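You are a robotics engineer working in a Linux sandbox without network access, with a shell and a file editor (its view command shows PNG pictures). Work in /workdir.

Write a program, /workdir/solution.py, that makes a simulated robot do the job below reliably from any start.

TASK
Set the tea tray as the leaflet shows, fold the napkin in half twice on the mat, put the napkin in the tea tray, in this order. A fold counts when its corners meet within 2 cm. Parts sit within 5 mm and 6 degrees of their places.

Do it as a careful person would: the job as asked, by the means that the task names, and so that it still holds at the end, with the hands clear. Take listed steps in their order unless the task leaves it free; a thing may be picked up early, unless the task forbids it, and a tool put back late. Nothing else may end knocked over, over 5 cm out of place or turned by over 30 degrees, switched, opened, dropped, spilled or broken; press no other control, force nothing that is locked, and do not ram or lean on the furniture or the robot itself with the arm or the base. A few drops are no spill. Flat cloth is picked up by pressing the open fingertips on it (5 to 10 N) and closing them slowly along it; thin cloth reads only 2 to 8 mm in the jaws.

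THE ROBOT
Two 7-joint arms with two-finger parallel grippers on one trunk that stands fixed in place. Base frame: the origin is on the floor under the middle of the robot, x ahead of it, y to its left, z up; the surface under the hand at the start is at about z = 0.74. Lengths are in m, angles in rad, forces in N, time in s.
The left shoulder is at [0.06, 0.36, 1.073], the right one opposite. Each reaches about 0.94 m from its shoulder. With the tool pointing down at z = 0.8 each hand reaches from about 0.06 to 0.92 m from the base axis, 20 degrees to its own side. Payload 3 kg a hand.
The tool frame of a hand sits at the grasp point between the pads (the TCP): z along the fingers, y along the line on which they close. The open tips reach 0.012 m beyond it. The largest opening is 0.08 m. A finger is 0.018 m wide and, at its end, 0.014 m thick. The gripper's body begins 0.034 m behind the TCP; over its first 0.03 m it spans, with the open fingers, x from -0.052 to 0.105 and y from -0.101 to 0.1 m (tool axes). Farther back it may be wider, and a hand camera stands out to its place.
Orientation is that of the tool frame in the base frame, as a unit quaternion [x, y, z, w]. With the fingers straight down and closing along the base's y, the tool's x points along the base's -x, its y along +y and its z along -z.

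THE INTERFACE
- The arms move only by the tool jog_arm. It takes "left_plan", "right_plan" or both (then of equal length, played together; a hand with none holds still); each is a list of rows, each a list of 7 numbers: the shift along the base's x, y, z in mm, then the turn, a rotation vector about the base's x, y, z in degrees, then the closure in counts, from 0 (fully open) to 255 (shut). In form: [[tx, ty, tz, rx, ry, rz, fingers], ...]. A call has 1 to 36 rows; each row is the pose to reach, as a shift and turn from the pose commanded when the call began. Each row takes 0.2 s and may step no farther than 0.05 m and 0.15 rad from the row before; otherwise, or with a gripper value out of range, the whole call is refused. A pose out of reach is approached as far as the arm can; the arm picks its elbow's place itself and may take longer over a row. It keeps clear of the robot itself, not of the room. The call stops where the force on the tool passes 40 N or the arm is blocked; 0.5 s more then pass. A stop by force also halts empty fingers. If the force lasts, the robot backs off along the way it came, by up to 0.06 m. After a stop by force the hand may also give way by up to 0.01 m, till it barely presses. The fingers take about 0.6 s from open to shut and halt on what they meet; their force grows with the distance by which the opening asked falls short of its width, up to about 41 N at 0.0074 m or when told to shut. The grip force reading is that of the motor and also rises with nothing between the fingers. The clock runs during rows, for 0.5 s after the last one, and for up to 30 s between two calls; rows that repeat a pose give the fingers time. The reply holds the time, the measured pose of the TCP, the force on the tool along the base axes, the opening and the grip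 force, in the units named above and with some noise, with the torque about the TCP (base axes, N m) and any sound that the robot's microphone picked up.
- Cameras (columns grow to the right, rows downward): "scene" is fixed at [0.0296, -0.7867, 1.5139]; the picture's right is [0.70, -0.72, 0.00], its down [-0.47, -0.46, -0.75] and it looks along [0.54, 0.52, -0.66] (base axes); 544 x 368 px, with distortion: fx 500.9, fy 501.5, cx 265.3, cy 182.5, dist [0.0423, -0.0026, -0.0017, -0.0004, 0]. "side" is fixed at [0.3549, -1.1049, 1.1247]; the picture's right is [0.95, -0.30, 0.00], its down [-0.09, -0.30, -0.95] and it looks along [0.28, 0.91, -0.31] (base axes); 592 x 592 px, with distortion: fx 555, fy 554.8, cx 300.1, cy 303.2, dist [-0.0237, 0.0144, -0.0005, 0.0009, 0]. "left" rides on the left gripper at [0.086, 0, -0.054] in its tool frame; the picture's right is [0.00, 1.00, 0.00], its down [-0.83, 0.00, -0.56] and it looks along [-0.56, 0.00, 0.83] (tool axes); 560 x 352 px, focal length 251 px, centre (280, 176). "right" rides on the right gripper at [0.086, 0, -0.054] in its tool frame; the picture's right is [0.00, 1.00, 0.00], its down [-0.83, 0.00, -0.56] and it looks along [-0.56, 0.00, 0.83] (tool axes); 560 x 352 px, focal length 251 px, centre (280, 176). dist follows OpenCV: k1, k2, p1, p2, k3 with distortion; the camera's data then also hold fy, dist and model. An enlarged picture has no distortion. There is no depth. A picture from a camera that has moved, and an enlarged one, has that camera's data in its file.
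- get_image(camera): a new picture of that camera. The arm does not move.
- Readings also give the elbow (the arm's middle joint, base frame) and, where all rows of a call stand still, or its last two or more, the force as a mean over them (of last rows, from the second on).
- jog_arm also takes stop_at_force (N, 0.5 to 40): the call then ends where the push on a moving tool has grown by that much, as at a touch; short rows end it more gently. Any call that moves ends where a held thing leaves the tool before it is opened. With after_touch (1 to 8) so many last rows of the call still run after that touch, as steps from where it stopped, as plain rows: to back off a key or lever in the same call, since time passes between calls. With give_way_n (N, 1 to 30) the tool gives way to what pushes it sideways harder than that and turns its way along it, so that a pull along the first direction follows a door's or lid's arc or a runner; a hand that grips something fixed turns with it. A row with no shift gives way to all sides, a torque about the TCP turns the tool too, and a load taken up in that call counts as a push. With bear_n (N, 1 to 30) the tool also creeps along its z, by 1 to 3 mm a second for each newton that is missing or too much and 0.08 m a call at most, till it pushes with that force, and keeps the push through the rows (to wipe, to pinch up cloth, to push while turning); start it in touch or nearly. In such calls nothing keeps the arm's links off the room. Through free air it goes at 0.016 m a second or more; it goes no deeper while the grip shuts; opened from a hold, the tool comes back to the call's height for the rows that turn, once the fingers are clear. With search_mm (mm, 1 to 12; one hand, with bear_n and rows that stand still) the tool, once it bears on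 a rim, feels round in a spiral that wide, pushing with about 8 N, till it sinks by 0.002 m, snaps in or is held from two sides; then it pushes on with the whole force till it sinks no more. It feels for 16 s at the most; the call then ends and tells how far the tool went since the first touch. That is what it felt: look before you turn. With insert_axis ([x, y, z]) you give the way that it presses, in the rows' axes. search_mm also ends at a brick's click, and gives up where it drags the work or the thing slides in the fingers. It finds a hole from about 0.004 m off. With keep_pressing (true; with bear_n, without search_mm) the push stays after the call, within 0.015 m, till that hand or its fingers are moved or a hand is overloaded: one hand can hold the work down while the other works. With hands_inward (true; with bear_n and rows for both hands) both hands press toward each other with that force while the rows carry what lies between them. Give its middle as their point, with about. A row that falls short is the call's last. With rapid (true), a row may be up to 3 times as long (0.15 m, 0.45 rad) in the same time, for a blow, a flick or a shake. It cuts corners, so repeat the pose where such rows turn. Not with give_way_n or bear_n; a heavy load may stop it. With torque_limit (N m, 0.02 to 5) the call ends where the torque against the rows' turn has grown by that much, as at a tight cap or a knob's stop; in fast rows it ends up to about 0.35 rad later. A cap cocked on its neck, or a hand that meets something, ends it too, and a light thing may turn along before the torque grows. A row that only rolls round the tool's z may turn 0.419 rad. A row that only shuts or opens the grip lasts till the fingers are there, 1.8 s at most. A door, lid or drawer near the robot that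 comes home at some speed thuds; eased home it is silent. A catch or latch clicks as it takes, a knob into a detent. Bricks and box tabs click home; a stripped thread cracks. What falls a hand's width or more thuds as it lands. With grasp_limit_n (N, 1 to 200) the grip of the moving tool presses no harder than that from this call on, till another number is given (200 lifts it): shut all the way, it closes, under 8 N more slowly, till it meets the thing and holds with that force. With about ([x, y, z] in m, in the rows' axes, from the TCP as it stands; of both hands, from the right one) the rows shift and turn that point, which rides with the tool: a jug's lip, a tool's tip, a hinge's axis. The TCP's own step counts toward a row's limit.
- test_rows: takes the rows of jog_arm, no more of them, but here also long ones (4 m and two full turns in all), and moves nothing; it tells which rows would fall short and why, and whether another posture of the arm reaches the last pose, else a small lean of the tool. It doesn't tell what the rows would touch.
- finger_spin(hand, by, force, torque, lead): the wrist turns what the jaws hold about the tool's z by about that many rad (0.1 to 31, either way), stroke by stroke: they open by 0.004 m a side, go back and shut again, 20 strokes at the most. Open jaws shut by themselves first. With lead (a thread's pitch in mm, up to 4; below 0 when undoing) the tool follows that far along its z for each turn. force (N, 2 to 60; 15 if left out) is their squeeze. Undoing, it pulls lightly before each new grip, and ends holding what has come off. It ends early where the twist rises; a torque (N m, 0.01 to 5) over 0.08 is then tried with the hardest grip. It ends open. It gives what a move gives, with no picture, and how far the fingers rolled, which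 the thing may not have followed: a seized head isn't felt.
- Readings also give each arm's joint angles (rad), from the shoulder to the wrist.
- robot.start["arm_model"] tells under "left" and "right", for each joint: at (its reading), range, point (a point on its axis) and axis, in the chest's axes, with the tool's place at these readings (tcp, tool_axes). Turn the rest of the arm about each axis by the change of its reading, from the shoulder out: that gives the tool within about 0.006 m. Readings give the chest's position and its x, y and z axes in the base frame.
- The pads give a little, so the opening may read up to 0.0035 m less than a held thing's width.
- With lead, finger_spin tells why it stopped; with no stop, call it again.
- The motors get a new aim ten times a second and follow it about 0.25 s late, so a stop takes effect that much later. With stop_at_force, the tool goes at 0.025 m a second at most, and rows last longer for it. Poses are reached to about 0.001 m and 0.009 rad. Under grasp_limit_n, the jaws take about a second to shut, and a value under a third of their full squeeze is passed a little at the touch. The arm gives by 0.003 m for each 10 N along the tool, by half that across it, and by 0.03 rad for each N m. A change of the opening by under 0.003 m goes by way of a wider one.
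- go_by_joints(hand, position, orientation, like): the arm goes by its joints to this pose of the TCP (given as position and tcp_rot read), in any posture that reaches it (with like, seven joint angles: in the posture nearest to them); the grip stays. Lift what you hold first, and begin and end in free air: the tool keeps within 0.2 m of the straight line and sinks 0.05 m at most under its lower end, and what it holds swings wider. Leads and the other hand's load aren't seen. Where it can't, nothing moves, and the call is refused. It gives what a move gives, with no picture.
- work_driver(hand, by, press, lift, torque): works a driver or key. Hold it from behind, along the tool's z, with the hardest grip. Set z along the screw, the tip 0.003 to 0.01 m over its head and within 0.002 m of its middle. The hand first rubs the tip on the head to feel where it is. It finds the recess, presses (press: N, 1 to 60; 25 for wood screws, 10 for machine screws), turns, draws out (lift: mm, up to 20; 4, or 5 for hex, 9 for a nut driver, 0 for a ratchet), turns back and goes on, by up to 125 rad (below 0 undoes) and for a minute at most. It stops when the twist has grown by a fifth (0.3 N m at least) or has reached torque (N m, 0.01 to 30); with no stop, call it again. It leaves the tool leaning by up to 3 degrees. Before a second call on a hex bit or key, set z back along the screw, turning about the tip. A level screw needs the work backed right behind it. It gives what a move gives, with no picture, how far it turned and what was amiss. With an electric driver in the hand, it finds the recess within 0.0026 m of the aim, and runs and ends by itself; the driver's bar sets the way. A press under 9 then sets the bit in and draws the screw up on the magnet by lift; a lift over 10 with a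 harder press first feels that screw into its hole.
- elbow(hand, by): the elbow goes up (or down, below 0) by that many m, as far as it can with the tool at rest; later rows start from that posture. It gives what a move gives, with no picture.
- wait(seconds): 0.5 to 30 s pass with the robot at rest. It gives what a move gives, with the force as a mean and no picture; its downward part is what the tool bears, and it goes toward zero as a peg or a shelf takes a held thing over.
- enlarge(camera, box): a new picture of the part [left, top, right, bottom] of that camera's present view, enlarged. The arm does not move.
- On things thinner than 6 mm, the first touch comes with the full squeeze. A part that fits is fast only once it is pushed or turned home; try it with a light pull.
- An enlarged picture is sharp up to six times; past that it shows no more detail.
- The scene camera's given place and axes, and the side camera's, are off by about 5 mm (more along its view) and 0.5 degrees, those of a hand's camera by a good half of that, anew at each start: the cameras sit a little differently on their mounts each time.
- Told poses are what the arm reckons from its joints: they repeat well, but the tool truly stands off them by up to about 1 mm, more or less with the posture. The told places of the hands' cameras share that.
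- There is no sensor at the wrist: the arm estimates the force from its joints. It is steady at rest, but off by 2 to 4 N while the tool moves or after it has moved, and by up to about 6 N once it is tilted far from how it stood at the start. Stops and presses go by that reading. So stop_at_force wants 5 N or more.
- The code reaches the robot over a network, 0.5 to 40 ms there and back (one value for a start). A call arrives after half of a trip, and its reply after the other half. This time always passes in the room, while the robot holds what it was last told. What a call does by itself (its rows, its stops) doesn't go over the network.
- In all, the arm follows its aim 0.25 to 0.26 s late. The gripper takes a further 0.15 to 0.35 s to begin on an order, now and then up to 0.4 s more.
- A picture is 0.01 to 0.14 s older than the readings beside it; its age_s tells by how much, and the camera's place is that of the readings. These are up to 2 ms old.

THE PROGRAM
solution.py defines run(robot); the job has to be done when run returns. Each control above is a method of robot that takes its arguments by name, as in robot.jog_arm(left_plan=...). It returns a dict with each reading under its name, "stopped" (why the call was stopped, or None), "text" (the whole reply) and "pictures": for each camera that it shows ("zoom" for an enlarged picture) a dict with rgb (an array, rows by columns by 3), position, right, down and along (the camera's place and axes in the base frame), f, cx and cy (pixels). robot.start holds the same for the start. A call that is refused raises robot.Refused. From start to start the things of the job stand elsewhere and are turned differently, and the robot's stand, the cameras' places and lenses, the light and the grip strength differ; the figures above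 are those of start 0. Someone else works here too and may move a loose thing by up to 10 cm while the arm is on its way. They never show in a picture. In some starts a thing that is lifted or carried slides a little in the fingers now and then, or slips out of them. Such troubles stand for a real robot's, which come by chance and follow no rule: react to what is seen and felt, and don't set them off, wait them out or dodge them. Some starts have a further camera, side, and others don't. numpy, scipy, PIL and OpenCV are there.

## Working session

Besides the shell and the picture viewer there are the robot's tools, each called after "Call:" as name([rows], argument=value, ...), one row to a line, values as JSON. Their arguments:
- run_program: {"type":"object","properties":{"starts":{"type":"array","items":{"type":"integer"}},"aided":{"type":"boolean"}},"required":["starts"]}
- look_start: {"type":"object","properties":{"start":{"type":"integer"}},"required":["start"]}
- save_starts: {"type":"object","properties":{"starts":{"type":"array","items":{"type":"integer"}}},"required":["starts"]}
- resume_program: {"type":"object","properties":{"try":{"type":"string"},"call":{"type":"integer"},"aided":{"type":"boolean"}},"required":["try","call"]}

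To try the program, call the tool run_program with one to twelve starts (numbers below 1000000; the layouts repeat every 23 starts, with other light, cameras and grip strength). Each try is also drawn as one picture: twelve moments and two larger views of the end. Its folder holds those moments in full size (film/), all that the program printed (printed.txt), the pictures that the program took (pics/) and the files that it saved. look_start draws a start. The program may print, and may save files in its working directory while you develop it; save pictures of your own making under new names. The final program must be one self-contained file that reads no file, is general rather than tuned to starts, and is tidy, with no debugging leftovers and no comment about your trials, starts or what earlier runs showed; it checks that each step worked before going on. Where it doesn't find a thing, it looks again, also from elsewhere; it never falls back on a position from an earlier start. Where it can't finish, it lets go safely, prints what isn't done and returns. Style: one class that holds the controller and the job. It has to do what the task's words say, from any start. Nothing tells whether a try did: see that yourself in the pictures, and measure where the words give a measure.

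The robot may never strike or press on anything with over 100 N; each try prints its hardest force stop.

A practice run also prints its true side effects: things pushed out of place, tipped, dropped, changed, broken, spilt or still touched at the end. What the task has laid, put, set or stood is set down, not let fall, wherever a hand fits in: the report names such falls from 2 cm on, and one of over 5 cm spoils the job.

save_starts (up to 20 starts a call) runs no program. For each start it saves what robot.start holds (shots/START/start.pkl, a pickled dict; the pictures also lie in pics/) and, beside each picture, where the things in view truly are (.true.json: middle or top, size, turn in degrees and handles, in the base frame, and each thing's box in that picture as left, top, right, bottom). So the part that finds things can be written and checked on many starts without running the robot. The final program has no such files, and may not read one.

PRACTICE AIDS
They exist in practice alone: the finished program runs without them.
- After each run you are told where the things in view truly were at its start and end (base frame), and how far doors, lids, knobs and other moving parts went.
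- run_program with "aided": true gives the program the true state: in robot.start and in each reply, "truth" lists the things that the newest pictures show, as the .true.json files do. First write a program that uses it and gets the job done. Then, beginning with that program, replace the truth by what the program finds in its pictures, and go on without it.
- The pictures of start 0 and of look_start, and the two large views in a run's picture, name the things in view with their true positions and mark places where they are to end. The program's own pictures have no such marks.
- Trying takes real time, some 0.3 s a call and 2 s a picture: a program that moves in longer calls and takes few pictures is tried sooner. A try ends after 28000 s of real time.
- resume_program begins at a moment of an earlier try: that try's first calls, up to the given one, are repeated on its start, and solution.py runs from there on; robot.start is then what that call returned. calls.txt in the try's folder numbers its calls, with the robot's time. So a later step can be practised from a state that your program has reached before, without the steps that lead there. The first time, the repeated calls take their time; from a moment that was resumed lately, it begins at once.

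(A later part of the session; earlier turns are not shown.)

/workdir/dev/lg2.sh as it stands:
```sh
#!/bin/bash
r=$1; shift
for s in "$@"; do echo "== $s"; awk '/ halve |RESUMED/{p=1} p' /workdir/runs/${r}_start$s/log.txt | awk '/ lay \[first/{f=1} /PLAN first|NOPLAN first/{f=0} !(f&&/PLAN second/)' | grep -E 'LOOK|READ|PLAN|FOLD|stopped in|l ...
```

Call:
run_program(starts=[92,94,95,96,97,98,99,101,104,105,109,111], aided=true)

```text
start 92: the program ran to its end; ended at 1398 s after 648 calls; force stops 1, the hardest at 40 N; side effects: none; picture: runs/115_start92/film.png
truly, at the start (base frame, m): tea tray middle [0.597, -0.429, 0.751], turned 28.0 degrees; tea caddy middle [0.768, 0.355, 0.776], turned -107.0 degrees; sugar tin middle [0.587, 0.372, 0.767], turned 173.0 degrees; milk powder tin middle [0.487, 0.379, 0.765], turned 177.0 degrees; enamel cup middle [0.672, 0.409, 0.771], turned 69.0 degrees; napkin middle [0.58, 0.03, 0.762], its own corners [[0.534, 0.125, 0.744], [0.552, 0.016, 0.744], [0.627, 0.014, 0.773], [0.614, 0.112, 0.747]], 24% lying open; mat top [0.57, 0.045, 0.743], turned -90.0 degrees; tea tray top [0.564, -0.446, 0.746], turned 28.0 degrees; tea tray leaflet middle [0.925, -0.056, 0.873], turned -87.0 degrees
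truly, at the end (base frame, m): tea tray middle [0.597, -0.429, 0.751], turned 28.0 degrees; tea caddy middle [0.647, -0.292, 0.782], turned -106.0 degrees; sugar tin middle [0.676, -0.35, 0.773], turned 173.0 degrees; milk powder tin middle [0.707, -0.406, 0.771], turned -147.0 degrees; enamel cup middle [0.737, -0.468, 0.777], turned 108.0 degrees; napkin middle [0.62, 0.007, 0.748], its own corners [[0.68, 0.109, 0.744], [0.658, 0.08, 0.744], [0.682, 0.097, 0.748], [0.685, 0.095, 0.747]], 25% lying open; mat top [0.57, 0.045, 0.743], turned -90.0 degrees; tea tray top [0.564, -0.446, 0.746], turned 28.0 degrees
RuntimeError('cap')

start 94: the program ran to its end; ended at 6 s after 8 calls; force stops 0; side effects: none; picture: runs/115_start94/film.png
truly, at the start (base frame, m): tea tray middle [0.731, 0.409, 0.751], turned -26.0 degrees; tea caddy middle [0.552, -0.464, 0.776], turned 92.0 degrees; sugar tin middle [0.766, -0.436, 0.767], turned 144.0 degrees; milk powder tin middle [0.892, -0.476, 0.765], turned 69.0 degrees; enamel cup middle [0.677, -0.463, 0.771], turned -82.0 degrees; napkin middle [0.714, -0.052, 0.762], its own corners [[0.793, -0.143, 0.744], [0.757, -0.035, 0.744], [0.72, 0.043, 0.749], [0.647, -0.117, 0.744]], 28% lying open; mat top [0.73, -0.095, 0.743], turned 90.0 degrees; tea tray top [0.697, 0.425, 0.746], turned -26.0 degrees; tea tray leaflet middle [0.416, -0.03, 0.873], turned 91.0 degrees
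truly, at the end (base frame, m): tea tray middle [0.731, 0.409, 0.751], turned -26.0 degrees; tea caddy middle [0.552, -0.464, 0.776], turned 92.0 degrees; sugar tin middle [0.766, -0.436, 0.767], turned 144.0 degrees; milk powder tin middle [0.892, -0.476, 0.765], turned 69.0 degrees; enamel cup middle [0.677, -0.463, 0.771], turned -82.0 degrees; napkin middle [0.714, -0.052, 0.762], its own corners [[0.793, -0.143, 0.744], [0.757, -0.035, 0.744], [0.72, 0.043, 0.749], [0.647, -0.117, 0.744]], 28% lying open; mat top [0.73, -0.095, 0.743], turned 90.0 degrees; tea tray top [0.697, 0.425, 0.746], turned -26.0 degrees
RuntimeError('the mat was not found')

start 95: the program ran to its end; ended at 1369 s after 651 calls; force stops 2, the hardest at 40 N; side effects: none; picture: runs/115_start95/film.png
truly, at the start (base frame, m): tea tray middle [0.44, -0.398, 0.751], turned 165.0 degrees; tea caddy middle [0.376, 0.415, 0.776], turned 141.0 degrees; sugar tin middle [0.282, 0.432, 0.767], turned -170.0 degrees; milk powder tin middle [0.479, 0.425, 0.765], turned -119.0 degrees; enamel cup middle [0.625, 0.362, 0.771], turned 33.0 degrees; napkin middle [0.421, 0.071, 0.76], its own corners [[0.376, 0.168, 0.772], [0.395, 0.063, 0.744], [0.468, 0.043, 0.774], [0.491, 0.142, 0.744]], 24% lying open; mat top [0.42, 0.095, 0.743], turned -90.0 degrees; tea tray top [0.477, -0.408, 0.746], turned 165.0 degrees; tea tray leaflet middle [0.74, 0.064, 0.873], turned -95.0 degrees
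truly, at the end (base frame, m): tea tray middle [0.44, -0.398, 0.751], turned 165.0 degrees; tea caddy middle [0.31, -0.466, 0.782], turned 147.0 degrees; sugar tin middle [0.328, -0.405, 0.773], turned -169.0 degrees; milk powder tin middle [0.346, -0.342, 0.771], turned -121.0 degrees; enamel cup middle [0.361, -0.277, 0.777], turned 78.0 degrees; napkin middle [0.471, 0.097, 0.745], its own corners [[0.301, 0.265, 0.744], [0.314, -0.067, 0.744], [0.627, -0.064, 0.746], [0.6, 0.197, 0.744]], 87% lying open; mat top [0.42, 0.095, 0.743], turned -90.0 degrees; tea tray top [0.477, -0.408, 0.746], turned 165.0 degrees; tea tray leaflet middle [0.745, 0.065, 0.873], turned -95.0 degrees
RuntimeError('cap')

start 96: the program ran to its end; ended at 1361 s after 625 calls; force stops 2, the hardest at 40 N; side effects: none; picture: runs/115_start96/film.png
truly, at the start (base frame, m): tea tray middle [0.698, 0.378, 0.751], turned 105.0 degrees; tea caddy middle [0.536, -0.421, 0.776], turned 146.0 degrees; sugar tin middle [0.739, -0.474, 0.767], turned 135.0 degrees; milk powder tin middle [0.846, -0.482, 0.765], turned -22.0 degrees; enamel cup middle [0.644, -0.411, 0.771], turned -82.0 degrees; napkin middle [0.751, -0.073, 0.761], its own corners [[0.847, -0.113, 0.752], [0.792, -0.038, 0.744], [0.681, 0.076, 0.744], [0.717, -0.169, 0.744]], 31% lying open; mat top [0.73, -0.095, 0.743], turned 90.0 degrees; tea tray top [0.708, 0.341, 0.746], turned 105.0 degrees; tea tray leaflet middle [0.385, 0.062, 0.873], turned 93.0 degrees
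truly, at the end (base frame, m): tea tray middle [0.699, 0.378, 0.751], turned 105.0 degrees; tea caddy middle [0.577, 0.456, 0.782], turned 146.0 degrees; sugar tin middle [0.639, 0.474, 0.773], turned 150.0 degrees; milk powder tin middle [0.702, 0.489, 0.771], turned -22.0 degrees; enamel cup middle [0.765, 0.507, 0.777], turned -75.0 degrees; napkin middle [0.746, 0.014, 0.744], its own corners [[0.56, 0.129, 0.765], [0.625, -0.163, 0.761], [0.94, -0.115, 0.745], [0.847, 0.16, 0.744]], 97% lying open; mat top [0.73, -0.095, 0.743], turned 90.0 degrees; tea tray top [0.709, 0.342, 0.746], turned 105.0 degrees; tea tray leaflet middle [0.38, 0.062, 0.873], turned 92.0 degrees
RuntimeError('cap')

start 97: the program ran to its end; ended at 1400 s after 604 calls; force stops 0; side effects: none; picture: runs/115_start97/film.png
truly, at the start (base frame, m): tea tray middle [0.637, 0.391, 0.751], turned 179.0 degrees; tea caddy middle [0.519, -0.362, 0.776], turned -153.0 degrees; sugar tin middle [0.727, -0.33, 0.767], turned 19.0 degrees; milk powder tin middle [0.916, -0.387, 0.765], turned 103.0 degrees; enamel cup middle [0.696, -0.436, 0.771], turned 84.0 degrees; napkin middle [0.742, -0.022, 0.762], its own corners [[0.837, -0.035, 0.748], [0.761, 0.011, 0.743], [0.693, 0.004, 0.777], [0.753, -0.072, 0.744]], 25% lying open; tea tray top [0.675, 0.391, 0.746], turned 179.0 degrees; tea tray leaflet middle [0.393, -0.007, 0.873], turned 98.0 degrees
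truly, at the end (base frame, m): tea tray middle [0.637, 0.391, 0.751], turned 178.0 degrees; tea caddy middle [0.528, 0.297, 0.782], turned -153.0 degrees; sugar tin middle [0.53, 0.362, 0.773], turned 116.0 degrees; milk powder tin middle [0.532, 0.424, 0.771], turned -176.0 degrees; enamel cup middle [0.534, 0.492, 0.777], turned 85.0 degrees; napkin middle [0.714, -0.158, 0.76], its own corners [[0.695, -0.027, 0.744], [0.765, -0.147, 0.745], [0.71, -0.065, 0.759], [0.605, -0.107, 0.749]], 19% lying open; mat top [0.73, -0.045, 0.743], turned 90.0 degrees; tea tray top [0.675, 0.39, 0.746], turned 178.0 degrees
RuntimeError('cap')

start 98: the program ran to its end; ended at 655 s after 343 calls; force stops 3, the hardest at 40 N; side effects: none; picture: runs/115_start98/film.png
truly, at the start (base frame, m): tea tray middle [0.549, -0.343, 0.751], turned 167.0 degrees; tea caddy middle [0.825, 0.315, 0.776], turned -155.0 degrees; sugar tin middle [0.588, 0.524, 0.767], turned 85.0 degrees; milk powder tin middle [0.702, 0.391, 0.765], turned -50.0 degrees; enamel cup middle [0.485, 0.487, 0.771], turned 0.0 degrees; napkin middle [0.524, 0.078, 0.761], its own corners [[0.434, 0.126, 0.744], [0.495, 0.048, 0.743], [0.635, -0.031, 0.744], [0.529, 0.152, 0.744]], 30% lying open; mat top [0.52, 0.095, 0.743], turned -90.0 degrees; tea tray top [0.586, -0.351, 0.746], turned 167.0 degrees; tea tray leaflet middle [0.858, -0.032, 0.873], turned -93.0 degrees
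truly, at the end (base frame, m): tea tray middle [0.549, -0.343, 0.751], turned 167.0 degrees; tea caddy middle [0.423, -0.415, 0.782], turned -155.0 degrees; sugar tin middle [0.436, -0.352, 0.773], turned 106.0 degrees; milk powder tin middle [0.451, -0.289, 0.771], turned -51.0 degrees; enamel cup middle [0.464, -0.223, 0.777], turned 0.0 degrees; napkin middle [0.585, -0.347, 0.749], its own corners [[0.525, -0.26, 0.75], [0.521, -0.259, 0.747], [0.52, -0.256, 0.748], [0.525, -0.249, 0.748]], 26% lying open; mat top [0.52, 0.095, 0.743], turned -90.0 degrees; tea tray top [0.586, -0.351, 0.746], turned 167.0 degrees

start 99: the program ran to its end; ended at 1356 s after 605 calls; force stops 2, the hardest at 40 N; side effects: none; picture: runs/115_start99/film.png
truly, at the start (base frame, m): tea tray middle [0.689, 0.429, 0.751], turned 73.0 degrees; tea caddy middle [0.525, -0.356, 0.776], turned 80.0 degrees; sugar tin middle [0.776, -0.414, 0.767], turned 123.0 degrees; milk powder tin middle [0.664, -0.382, 0.765], turned 129.0 degrees; enamel cup middle [0.896, -0.399, 0.771], turned 46.0 degrees; napkin middle [0.772, -0.021, 0.761], its own corners [[0.89, -0.042, 0.754], [0.792, 0.019, 0.744], [0.753, -0.009, 0.786], [0.754, -0.094, 0.744]], 24% lying open; mat top [0.73, -0.045, 0.743], turned 90.0 degrees; tea tray top [0.678, 0.393, 0.746], turned 73.0 degrees; tea tray leaflet middle [0.388, -0.016, 0.873], turned 93.0 degrees
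truly, at the end (base frame, m): tea tray middle [0.689, 0.429, 0.751], turned 73.0 degrees; tea caddy middle [0.626, 0.561, 0.782], turned 80.0 degrees; sugar tin middle [0.688, 0.543, 0.773], turned 124.0 degrees; milk powder tin middle [0.751, 0.523, 0.771], turned 128.0 degrees; enamel cup middle [0.813, 0.505, 0.777], turned 46.0 degrees; napkin middle [0.658, 0.014, 0.748], its own corners [[0.519, -0.146, 0.741], [0.787, -0.122, 0.744], [0.818, 0.129, 0.744], [0.555, 0.117, 0.751]], 68% lying open; mat top [0.73, -0.045, 0.743], turned 90.0 degrees; tea tray top [0.678, 0.393, 0.746], turned 73.0 degrees
RuntimeError('cap')

start 101: the program ran to its end; ended at 1362 s after 651 calls; force stops 4, the hardest at 40 N; side effects: none; picture: runs/115_start101/film.png
truly, at the start (base frame, m): tea tray middle [0.512, -0.371, 0.751], turned -162.0 degrees; tea caddy middle [0.826, 0.295, 0.776], turned -46.0 degrees; sugar tin middle [0.432, 0.463, 0.767], turned 3.0 degrees; milk powder tin middle [0.66, 0.414, 0.765], turned -51.0 degrees; enamel cup middle [0.539, 0.498, 0.771], turned 101.0 degrees; napkin middle [0.502, 0.113, 0.76], its own corners [[0.448, 0.207, 0.744], [0.479, 0.094, 0.744], [0.543, -0.033, 0.744], [0.547, 0.193, 0.744]], 31% lying open; mat top [0.52, 0.095, 0.743], turned -90.0 degrees; tea tray top [0.548, -0.36, 0.746], turned -162.0 degrees; tea tray leaflet middle [0.849, -0.033, 0.873], turned -99.0 degrees
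truly, at the end (base frame, m): tea tray middle [0.512, -0.371, 0.751], turned -162.0 degrees; tea caddy middle [0.44, -0.499, 0.782], turned -54.0 degrees; sugar tin middle [0.421, -0.438, 0.773], turned 35.0 degrees; milk powder tin middle [0.402, -0.374, 0.771], turned -51.0 degrees; enamel cup middle [0.38, -0.313, 0.777], turned 130.0 degrees; napkin middle [0.505, -0.009, 0.746], its own corners [[0.656, 0.162, 0.754], [0.348, 0.142, 0.744], [0.339, -0.173, 0.744], [0.658, -0.157, 0.754]], 91% lying open; mat top [0.52, 0.095, 0.743], turned -90.0 degrees; tea tray top [0.548, -0.36, 0.746], turned -162.0 degrees
RuntimeError('cap')

start 104: the program ran to its end; ended at 1361 s after 654 calls; force stops 5, the hardest at 40 N; side effects: none; picture: runs/115_start104/film.png
truly, at the start (base frame, m): tea tray middle [0.538, -0.429, 0.751], turned 173.0 degrees; tea caddy middle [0.767, 0.291, 0.776], turned -11.0 degrees; sugar tin middle [0.332, 0.351, 0.767], turned 143.0 degrees; milk powder tin middle [0.381, 0.45, 0.765], turned 150.0 degrees; enamel cup middle [0.498, 0.413, 0.771], turned -53.0 degrees; napkin middle [0.47, -0.009, 0.762], its own corners [[0.446, 0.087, 0.744], [0.443, -0.019, 0.744], [0.497, -0.168, 0.744], [0.514, 0.058, 0.744]], 28% lying open; mat top [0.47, 0.045, 0.743], turned -90.0 degrees; tea tray top [0.576, -0.434, 0.746], turned 173.0 degrees; tea tray leaflet middle [0.805, -0.039, 0.873], turned -92.0 degrees
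truly, at the end (base frame, m): tea tray middle [0.541, -0.429, 0.751], turned 172.0 degrees; tea caddy middle [0.421, -0.514, 0.782], turned -12.0 degrees; sugar tin middle [0.43, -0.45, 0.773], turned -158.0 degrees; milk powder tin middle [0.437, -0.387, 0.771], turned 147.0 degrees; enamel cup middle [0.448, -0.32, 0.777], turned -9.0 degrees; napkin middle [0.406, 0.162, 0.744], its own corners [[0.606, 0.248, 0.744], [0.297, 0.372, 0.746], [0.227, 0.055, 0.704], [0.508, -0.024, 0.744]], 95% lying open; mat top [0.47, 0.045, 0.743], turned -90.0 degrees; tea tray top [0.578, -0.434, 0.746], turned 172.0 degrees
RuntimeError('cap')

start 105: the program ran to its end; ended at 1380 s after 608 calls; force stops 3, the hardest at 40 N; side effects: none; picture: runs/115_start105/film.png
truly, at the start (base frame, m): tea tray middle [0.761, 0.34, 0.751], turned -158.0 degrees; tea caddy middle [0.482, -0.402, 0.776], turned 44.0 degrees; sugar tin middle [0.798, -0.507, 0.767], turned 0.0 degrees; milk powder tin middle [0.89, -0.506, 0.765], turned 136.0 degrees; enamel cup middle [0.669, -0.447, 0.771], turned 129.0 degrees; napkin middle [0.8, -0.156, 0.761], its own corners [[0.921, -0.18, 0.749], [0.84, -0.112, 0.743], [0.739, -0.152, 0.797], [0.819, -0.285, 0.744]], 29% lying open; mat top [0.78, -0.145, 0.743], turned 90.0 degrees; tea tray top [0.796, 0.354, 0.746], turned -158.0 degrees; tea tray leaflet middle [0.439, 0.02, 0.873], turned 88.0 degrees
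truly, at the end (base frame, m): tea tray middle [0.773, 0.328, 0.751], turned -156.0 degrees; tea caddy middle [0.718, 0.195, 0.782], turned 57.0 degrees; sugar tin middle [0.689, 0.255, 0.773], turned 76.0 degrees; milk powder tin middle [0.664, 0.311, 0.771], turned 62.0 degrees; enamel cup middle [0.639, 0.371, 0.777], turned 129.0 degrees; napkin middle [0.719, -0.148, 0.753], its own corners [[0.674, -0.113, 0.744], [0.703, -0.368, 0.744], [0.692, -0.087, 0.758], [0.816, 0.024, 0.748]], 46% lying open; mat top [0.78, -0.145, 0.743], turned 90.0 degrees; tea tray top [0.808, 0.343, 0.746], turned -156.0 degrees; tea tray leaflet middle [0.43, 0.038, 0.873], turned 92.0 degrees
RuntimeError('cap')

start 109: the program ran to its end; ended at 1278 s after 554 calls; force stops 2, the hardest at 42 N; side effects: none; picture: runs/115_start109/film.png
truly, at the start (base frame, m): tea tray middle [0.704, 0.314, 0.751], turned -9.0 degrees; tea caddy middle [0.463, -0.37, 0.776], turned 135.0 degrees; sugar tin middle [0.743, -0.542, 0.767], turned -50.0 degrees; milk powder tin middle [0.592, -0.551, 0.765], turned -152.0 degrees; enamel cup middle [0.798, -0.448, 0.771], turned -68.0 degrees; napkin middle [0.73, -0.151, 0.761], its own corners [[0.795, -0.236, 0.749], [0.753, -0.134, 0.744], [0.699, -0.1, 0.801], [0.698, -0.251, 0.744]], 28% lying open; mat top [0.73, -0.145, 0.743], turned 90.0 degrees; tea tray top [0.666, 0.32, 0.746], turned -9.0 degrees; tea tray leaflet middle [0.396, -0.072, 0.873], turned 83.0 degrees
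truly, at the end (base frame, m): tea tray middle [0.704, 0.314, 0.751], turned -9.0 degrees; tea caddy middle [0.826, 0.395, 0.782], turned 135.0 degrees; sugar tin middle [0.814, 0.331, 0.773], turned -51.0 degrees; milk powder tin middle [0.806, 0.266, 0.771], turned -152.0 degrees; enamel cup middle [0.792, 0.205, 0.777], turned -68.0 degrees; napkin middle [0.67, 0.318, 0.75], its own corners [[0.737, 0.233, 0.747], [0.729, 0.225, 0.747], [0.73, 0.221, 0.747], [0.727, 0.223, 0.749]], 25% lying open; mat top [0.73, -0.145, 0.743], turned 90.0 degrees; tea tray top [0.666, 0.32, 0.746], turned -9.0 degrees; tea tray leaflet middle [0.391, -0.072, 0.873], turned 84.0 degrees

start 111: the program ran to its end; ended at 1355 s after 552 calls; force stops 1, the hardest at 40 N; side effects: none; picture: runs/115_start111/film.png
truly, at the start (base frame, m): tea tray middle [0.695, 0.275, 0.751], turned -62.0 degrees; tea caddy middle [0.602, -0.6, 0.776], turned -168.0 degrees; sugar tin middle [0.632, -0.511, 0.767], turned -45.0 degrees; milk powder tin middle [0.77, -0.599, 0.765], turned -48.0 degrees; enamel cup middle [0.862, -0.587, 0.771], turned -15.0 degrees; napkin middle [0.73, -0.207, 0.76], its own corners [[0.764, -0.284, 0.745], [0.755, -0.18, 0.744], [0.682, -0.069, 0.744], [0.686, -0.287, 0.744]], 30% lying open; mat top [0.73, -0.195, 0.743], turned 90.0 degrees; tea tray top [0.678, 0.309, 0.746], turned -62.0 degrees; tea tray leaflet middle [0.373, -0.061, 0.873], turned 89.0 degrees
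truly, at the end (base frame, m): tea tray middle [0.695, 0.275, 0.751], turned -62.0 degrees; tea caddy middle [0.835, 0.226, 0.782], turned -169.0 degrees; sugar tin middle [0.775, 0.196, 0.773], turned -44.0 degrees; milk powder tin middle [0.719, 0.167, 0.771], turned -12.0 degrees; enamel cup middle [0.661, 0.136, 0.777], turned 24.0 degrees; napkin middle [0.759, -0.186, 0.751], its own corners [[0.642, -0.244, 0.744], [0.751, 0.014, 0.748], [0.661, -0.173, 0.758], [0.845, -0.356, 0.759]], 40% lying open; mat top [0.73, -0.195, 0.743], turned 90.0 degrees; tea tray top [0.678, 0.309, 0.746], turned -62.0 degrees; tea tray leaflet middle [0.368, -0.06, 0.873], turned 89.0 degrees
RuntimeError('cap')
```

```bash
cd /workdir/dev; cat lg3.sh; ./lg3.sh 115 92 95 101 104 | cut -c1-1800
```

```text
#!/bin/bash
./lg2.sh "$@" | sed -E 's/ d[0-9]+,[0-9]+,[0-9]+( z\S+)?( [^R]|x|$)/\2/; s/ true .*\]\]\]//; s/ z\[[^]]*\]//; s/ \[[0-9. ]+\]//; s/ . the (left|right) (upper arm|forearm) leant.*/ LEANT/' | awk '/^==/{printf "\n%s\n",$0;next}{printf "%s|",$0}' | sed -E 's/ p[0-9]+ / /g; s/ +/ /g; s/(:-?[0-9]\.[0-9])[0-9]/\1/g; s/READ //g; s/\[\[/[/g; s/\]\]+/]/g; s/\],\[/;/g; s/Error\(.cap.\)//g'

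== 92
 halve|232 .25 (.94 - - -) rope:-0.2|307 .42 (- .76 .73 -) NOPLAN sheet 1 rope:0.1|364 .46 (.56 .95 - .56) triangle:0.0|396 .47 (- .94 .76 -) S|413 .49 (- .98 - -) sheet:0.1|454 .44 (- .70 - -) rope:0.7|488 .32 (- - - -) triangle:0.0|525 - (- - - -) S|539 .44 (- - - -) sheet:1.0|621 .73 (- - - .98) S|638 .83 (- - .81 .96) S|661 .96 (.74 - .97 .97) unhook S|673 .96 (.94 - .96 .97) unhook S|685 .93 (.91 - .96 .98) square:-0.1|776 .85 (.84 .70 .97 .90) S|794 .89 (.71 .69 .88 .93) S|812 .93 (.74 - .91 .93) unhook S|830 .95 (.78 - .95 .97) unhook S|846 .90 (.80 - .94 .87) square:0.5|888 .85 (.77 - .97 .70) S|908 .93 (.95 - .97 .95) unhookxxx S|930 .92 (.95 .55 .97 .96) unhookx S|947 .94 (.95 - .97 .96) S|964 .95 (.96 - .98 .96) unhook S|979 .93 (.95 .52 .98 .96)xxx S|992 .92 (.69 .62 .98 .94) square:0.1 Fr|1056 .98 (- .75 - .91) S|1073 1.00 (.64 .92 .90 .90) unhook S|1085 .99 (- .94 .90 .78) unhook S|1099 .98 (- .96 .85 .83) S|1117 1.02 (- .98 .97 .73) unhook S|1131 1.01 (.75 .97 .96 .69) S|1149 1.02 (.74 .97 .96 .80) unhook S|1163 .99 (- .96 .95 .86) S|1180 1.02 (.65 .98 .96 .77) square:0.3|1237 .96 (- .70 .91 .58) S|1254 1.00 (.63 .94 .94 .85) S|1271 1.02 (.81 .95 .97 .92) first:0.3|1322 .52 d1,16,336 [0,1;-1,2;1,1] w [4,4]x S S|1344 .52 d7,24,335 [-8,1;-8,1;-6,0] w [-8,-9] second:0.1||
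== 95
 halve|233 .25 (- .98 - -) rope:-0.4|289 .36 (- - - .53) rope:-0.0|338 .50 (- .56 .98 -) triangle:0.2|388 .45 (- - .61 .90) S|402 .56 (.98 - .59 -) sheet:1.1|447 .78 (.90 .62 - -) S|465 .84 (.80 .58 - -)xxx S|480 .89 (.57 .68 .86 .70) unhookxx S|492 .88 (.98 .59 .57 .66) S|506 .87 (.93 .60 - -) square:1.5|555 .99 (.92 .88 - .76)xxxx S|570 1.06 (.83 .95 - -)xxxxxx S|584 1.00 (.96 .98 - .92) unhookxxxx S|599 1.03 (.97 .98 .55 .73) unhookx S|615 1.03 (.95 .98 .64 -) unhookxx S|627 .99 (.97 .98 - .76)xxxxx S|640 1.04 (.86 .98 .56 -) unhookxx S|655 .97 (.88 .98 - .94) unhookxxxx S|672 1.00 (.91 .97 .74 .81) square:1.8|718 .83 (- .98 .61 -)xxx S|735 .97 (- .98 .65 -) unhookxx S|747 .95 (.84 .92 .54 .55) unhook S|765 1.01 (.89 .98 .61 -)xxxx S|783 1.02 (.95 .98 - -) S|800 1.05 (.97 .98 .85 -) unhookxx S|815 1.00 (.96 .97 .54 .92) unhookxxxxxxxxxx S|830 1.06 (.84 .98 .84 .78) unhook S|848 1.02 (.94 .98 .75 .85) square:1.6 Fr|884 .96 (.98 - - -)xxxxxxxxxx recentre S|911 .99 (.97 - .87 .67) unhook S|923 1.00 (.94 - .71 .83) unhookx S|938 1.05 (.82 .75 .91 -)xxxx S|950 1.02 (.96 .82 .76 .73) first:0.3|999 .53 d6,9,337 [2,2;0,1;0,0] w [4,2] S|1013 .52 d4,15,336 [-5,2;-5,0;0,-1] w [-5,-4] second:1.0 -> pinch False|1108 .48 d26,48,313 none reopen|1109 .48 d26,48,313 none halve|1110 .48 (.67 .81 .83 -) NOPLAN sheet 1 rope:0.2|1151 .36 (- - .95 .85) NOPLAN sheet 1 rope:0.0|1189 .54 (.55 .93 - -) triangle:0.2|1251 .55 (.94 - - .59) S|1268 .67 (.72 .88 - .94) square:3.5 Fl|1312 .81 (- .97 - -)xxxxx S|1326 .91 (- .97 .64 -) S|1348 .85 (.57 .93 .89 -)xxxxxx S||
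== 101
 halve|210 .30 (- - .97 -) rope:-0.3|252 .38 (- - .93 .91) sheet:0.3|326 .49 (.50 - .72 -) rope:0.4|361 .38 (- .52 .91 -) rope:-0.1|399 .45 (- - - .82) triangle:0.0|438 .45 (- - .81 -) S|451 .61 (- - .98 .67) sheet:0.3|520 .66 (- .94 - -) sheet:1.8 Fl|576 .76 (- .96 .52 .82) S|593 .77 (- .76 .77 .93) S|611 .83 (- .76 .89 .98) square:0.6|661 .82 (.75 .84 .63 .98) S|678 .83 (.55 .83 .81 .98) S|696 .89 (- .83 .92 .98) unhook S|708 .90 (- .59 .94 .98) unhook S|721 .88 (- .66 .93 .80) square:0.9 Fl|757 .87 (- .66 .96 .98) S|775 .89 (- .80 .98 .98) unhook S|787 .88 (- .71 .98 .98) S|800 .94 (- .74 .97 .98) S|819 .91 (- .72 .98 .98) square:0.2 Fr|879 .92 (.56 - .84 .71) S|897 .93 (- - .87 .92) S|916 .98 (.97 - .94 .78) unhook S|927 1.00 (.95 - .95 .96) unhook S|939 .96 (.94 - .88 .97) S|955 .99 (.94 - .93 .97) unhook S|970 .99 (.98 - .88 .97) unhook S|981 .98 (.98 - .85 .97) S|998 1.01 (.97 - .91 .96) square:-0.1|1067 .83 (.65 .84 .69 -) S|1089 .89 (.56 - - -) Fl S|1112 .72 (.57 .89 .72 .70)xxxx S|1128 .80 (.72 .92 .91 -) S|1145 .93 (.85 - - .61) square:0.7|1189 .79 (.80 .91 .86 -) S|1209 .75 (.84 .62 .65 -)xxxx S|1223 .86 (.88 .93 .51 -) S|1241 .90 (.94 .94 .83 -) unhook S|1256 .95 (.96 .92 .82 -) S|1272 .96 (.98 .94 .80 .95) NOPLAN first 4 recentre S|1302 .94 (.95 .93 .76 .83) unhookxxx S|1319 .85 (.95 - .55 .80) square:0.2||
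== 104
 halve|228 .28 (.57 - - .94) rope:-0.2|269 .41 (.59 .92 .73 -) triangle:0.0|304 .50 (.66 - .76 -) S|318 .62 (.95 .95 - .91) sheet:0.7|368 .66 (.70 .95 - -) square:1.4 Fr|417 .70 (- .69 .91 -) S|435 .75 (.89 - .95 -) S|452 .81 (.90 .54 .96 -) Fl S|464 .82 (.90 .54 .97 -) S|482 .86 (.88 - .97 -) square:1.0 Fl|525 .91 (- .86 - .94)xxxx S|541 .99 (.69 .96 .80 .94) unhook S|552 .99 (- .96 .84 .86) unhook S|572 .97 (- .95 .65 .89) S|591 .98 (- .98 .95 .93) unhook S|603 .97 (.58 .98 .94 .90) unhook S|614 .94 (- .98 .94 .71) S|631 1.03 (.66 .98 .96 -)xxxx S|645 .99 (.67 .95 .93 .83) square:4.2 Fl|689 .92 (.97 - - .64) S|706 .94 (.97 - .65 .62) unhookxxxx S|726 .91 (.97 - .78 .60) unhookx S|741 .96 (.98 .72 .80 .61)xxxx S|753 .98 (.90 .65 .95 -) S|769 1.00 (.96 .86 .94 .66) unhook S|788 .99 (- .87 .93 .62) unhook S|811 1.00 (.95 .86 .82 .93) first:0.4|866 .51 d6,8,334 [0,1;0,1;1,0] w [-4,0]x S S|886 .51 d2,10,329 [-1,0;-7,0;-6,0] w [-4,-9] second:0.2|930 .26 [-1,-1;0,-8;2,-7] w [2,12] est13 T[[11,-5;6,-3;2,-5;1,7] drag:0.0|953 .26 [-1,0;-1,-6;1,-6] w [-1,13] est14 T[[7,-11;10,-6;4,-7;3,5] stow drag:0.8|989 .28 [-1,0;0,-14;3,-14] w [10,19] est23 T[[3,-17;9,-8;1,-6;0,7] S|1001 .27 [-1,0;0,-14;1,-14] w [6,17] est22 T[[3,-16;9,-7;2,-5;0,8]|1003 .28 [0,-1;0,-16;2,-15] w [5,17] est23 T[[3,-18;9,-9;2,-7;0,5] S|1014 .27 (.98 - .94 .84) drag:1.0|1044 .22 none reopen|1045 .22 none halve|1047 .22 (.91 .69 - .66) NOPLAN sheet 2 rope:-0.1|1086 .34 (.76 .88 - -) rope:0.2|1122 .39 (- - .79 -) rope:0.4|1164 .47 (- - .56 -) triangle:0.0|1212 .43 (.54 - .76 -) S|1228 .53 (- - .98 -) sheet:0.1 Fl|1261 .74 (.72 - .92 .76) S|1282 .88 (.90 .72 .82 .56)xxx S|1298 .94 (.88 - .89 -) unhookxxxxx S|1312 .96 (.95 - .89 .62)xxxx S|1326 .98 (.78 - .88 .64) unhookxxxx S|1345 .97 (.96 .77 .76 -) unhook S||
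```

```bash
cd /workdir; cat runs/115_start94/printed.txt | tail -20; ls runs/115_start94/pics; sed -n 1,140p src/4_survey.py
```

```text
RuntimeError('the mat was not found')
000_left.json
000_left.png
000_right.json
000_right.png
000_scene.json
000_scene.png
000_side.json
000_side.png
003_left.json
003_left.png
004_right.json
004_right.png
006_left.json
006_left.png
007_right.json
007_right.png
    # ---------------------------------------------------------------- finding the things

    def survey(self):
        """Finds the mat, the table, the leaflet, the tray and the parts, and how the hand cameras sit."""
        def look(place, z, yaw, lean):
            self.move({hand: [pose(place * vec(1, SIDE[hand]), z, -yaw * SIDE[hand], lean)] for hand in HANDS})
            return [self.picture(hand) for hand in HANDS]

        self.move({hand: [shifted(self.aim[hand], z=max(0, 1.1 - self.aim[hand][2]))] for hand in HANDS})
        pictures = look((0.46, 0.30), 1.2, 0, (-12, 0)) + look((0.58, 0.28), 1.17, 0, (0, 0))
        self.find_table(pictures)
        ahead = np.clip(self.mat[0], 0.5, 0.68)
        pictures += look((ahead, 0.19), 1.1, 90, (0, 0)) + look((ahead + 0.03, 0.2), 1.07, 170, (15, 0))
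        self.calibrate(pictures)
        self.find_leaflet(pictures)
        self.find_loose_things(pictures)

    def overhead(self, pictures, points):
        """The colours at the points, one layer for each picture."""
        return np.array([self.sample(picture, picture["colour"], points) for picture in pictures])

    @staticmethod
    def share(found, colours):
        """In how large a share of the pictures that show a point it passed the test."""
        return found.sum(0) / np.maximum(np.isfinite(colours[..., 0]).sum(0), 1)

    def find_table(self, pictures):
        points = self.plane(vec(0.7, 0), (0.55, 0.9), 0.004, TABLE_Z)
        colours = self.overhead(pictures, points)
        wood = self.morph(self.share(length(colours[..., :2]) < 0.09, colours) > 0.4, cv2.MORPH_OPEN, 2)
        if not wood.any():
            raise RuntimeError("the table was not found")
        self.table = np.percentile(points[wood][:, :2], (0.2, 99.8), axis=0)
        inside = ((points[..., :2] > self.table[0]) & (points[..., :2] < self.table[1])).all(-1)
        blue = self.share(length(colours[..., :2] - MAT_COLOUR) < 0.11, colours) > 0.5
        mats = self.blobs(self.morph(blue & inside, cv2.MORPH_OPEN, 2), 2000)
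        if not mats:
            raise RuntimeError("the mat was not found")
        centre, size, angle = cv2.minAreaRect(points[mats[0]][:, :2].astype(np.float32))
        turns = round(angle / 90)
        self.mat, self.mat_half = vec(*centre, angle - 90 * turns), np.roll(size, turns) / 2 + 0.002
        near_end = self.table[np.argmin(abs(self.table[:, 1] - self.mat[1])), 1]
        self.wall = near_end + 0.025 * np.sign(near_end)

    def calibrate(self, pictures):
        """Fits the mat and both camera mounts so that the mat's edges agree in all pictures."""
        def adopt(values):
            self.mat, self.mat_half = values[:3], values[3:5]
            self.mount = dict(zip(HANDS, values[5:].reshape(2, 6)))
            return self.outline(self.mat, self.mat_half)

        def misses(values):
            points, normals = adopt(values)
            parts = [values[5:] / np.tile([0.003] * 3 + [0.005] * 3, 2), (self.mat_half - MAT_HALF) / 0.0002]
            for picture, good, pixels, z in edges:
                seen = self.on_plane(picture, pixels, z)
                distance = length(at_height(seen, z) - picture["position"])
                parts.append(((seen - points[good]) * normals[good]).sum(1) / (0.002 * distance))
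            return np.concatenate(parts)

        values = np.r_[self.mat, self.mat_half, np.zeros(12)]
        for reach in (0.018, 0.007):
            points, normals = adopt(values)
            offsets, edges = np.linspace(-reach, reach, 61), []
            for picture in pictures:
                z = np.where(((picture["position"][:2] - points) * normals).sum(1) > 0, TABLE_Z, MAT_Z)
                lines = at_height(points[:, None] + offsets[:, None] * normals[:, None], z[:, None])
                colour = self.sample(picture, picture["colour"][..., :2], lines)
                good = (length(colour[:, :8].mean(1) - MAT_COLOUR) < 0.13) & (length(colour[:, -8:].mean(1)) < 0.1)
                light = np.nan_to_num(self.sample(picture, picture["rgb"][..., 0] ** 2.2, lines))[good]
                rising = ndimage.gaussian_filter1d(light, 3, order=1, mode="nearest")
                weights = np.maximum(rising - 0.5 * rising.max(1, keepdims=True), 0) + 1e-9
                found = points[good] + (weights @ offsets / weights.sum(1))[:, None] * normals[good]
                edges.append((picture, good, self.pixels(picture, at_height(found, z[good])), z[good]))
            scale = np.r_[0.001, 0.001, 0.1, np.full(14, 0.001)]
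            values = optimize.least_squares(misses, values, loss="soft_l1", x_scale=scale).x
        adopt(values)

    def find_leaflet(self, pictures):
        """The middle of the leaflet's foot, the way that it faces and its half width."""
        points = self.plane(self.table.mean(0), (self.table[1] - self.table[0]) / 2 - 0.01, 0.003, TABLE_Z)
        colours = self.overhead(pictures, points)
        bare = (length(colours[..., :2]) < 0.1) | (length(colours[..., :2] - MAT_COLOUR) < 0.11)
        paper = (length(colours[..., :2] - PAPER_COLOUR) < 0.1) & (colours[..., 2] > -0.6)
        off_mat = (abs((points[..., :2] - self.mat[:2]) @ axes(self.mat[2]).T) > self.mat_half).any(-1)
        sheet = (self.share(paper, colours) > 0.3) & (self.share(bare, colours) < 0.26) & off_mat
        sheets = self.blobs(self.morph(self.morph(sheet, cv2.MORPH_CLOSE, 2), cv2.MORPH_OPEN, 2), 600)
        if not sheets:
            raise RuntimeError("the leaflet was not found")
        hull = cv2.convexHull(points[sheets[0]][:, :2].astype(np.float32))[:, 0].astype(float)
        facing = heading(self.mat[:2] - hull.mean(0))
        angles = 180 * round(facing / 180) + np.arange(-30, 30, 0.5)
        cloud = points[sheets[0]][:, :2]
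        fronts = cloud @ unit(angles).T
        foot = fronts > np.percentile(fronts, 99.7, axis=0) - 0.012
        best = np.argmax(foot.sum(0))
        frame = axes(angles[best])
        ends = np.percentile(cloud[foot[:, best]] @ frame[1], (0, 100))
        middle = vec(np.percentile(fronts[:, best], 99.7) + 0.002, ends.mean()) @ frame
        self.leaflet = vec(*middle, angles[best], max(0.21, np.diff(ends)[0] / 2))

    def leaflet_pixels(self, picture):
        """The pixels that the leaflet covers."""
        back = (LEAFLET_TOP_Z - TABLE_Z) * np.tan(LEAFLET_SLOPE)
        section = [(0.004, TABLE_Z), (0.01 - back, LEAFLET_TOP_Z + 0.005), (-0.02 - back, LEAFLET_TOP_Z + 0.005),
                   (-LEAFLET_DEPTH, TABLE_Z)]
        corners = np.array([at_height(self.leaflet[:2] + vec(front, side * (self.leaflet[3] + 0.008)) @ axes(self.leaflet[2]), z)
                            for front, z in section for side in (-1, 1)])
        return self.covered(picture, corners)

    def covered(self, picture, corners):
        """The pixels that the convex body with these corners covers."""
        shares = np.linspace(0, 1, 12)[:, None, None, None]
        points = (shares * corners[:, None] + (1 - shares) * corners).reshape(-1, 3)
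        origin, frame = self.camera(picture)
        points = points[(points - origin) @ frame[:, 2] > 0.02]
        mask = np.zeros(picture["clear"].shape, np.uint8)
        if len(points):
            cv2.fillConvexPoly(mask, cv2.convexHull(self.pixels(picture, points).astype(np.int32)), 1)
        return mask > 0

    def find_loose_things(self, pictures):
        if not self.find_tray(pictures):
            raise RuntimeError("the tray was not found")
        self.tray_hand = "left" if self.tray[1] > 0 else "right"
        for name in [name for name in PARTS if not self.seated(name)]:
            sightings = list(filter(None, (self.find_part(picture, name) for picture in pictures)))
            self.parts.pop(name, None)
            if sightings:
                places = np.array([foot for _, foot in sightings])
                agree = length(places[:, None] - places) < 0.015
                best = np.argmax(agree @ [score for score, _ in sightings])
                self.parts[name] = np.median(places[agree[best]], 0)
        points = self.plane(self.mat, self.mat_half + 0.1, 0.004, MAT_Z + 0.01)
        seen = np.array([self.sample(picture, self.napkin_pixels(picture), points) for picture in pictures])
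        cloth = self.blobs(self.share(seen > 0.5, seen[..., None]) > 0.55)
        if cloth:
            self.napkin = points[cloth[0]][::5, :2]

    def napkin_pixels(self, picture):
```

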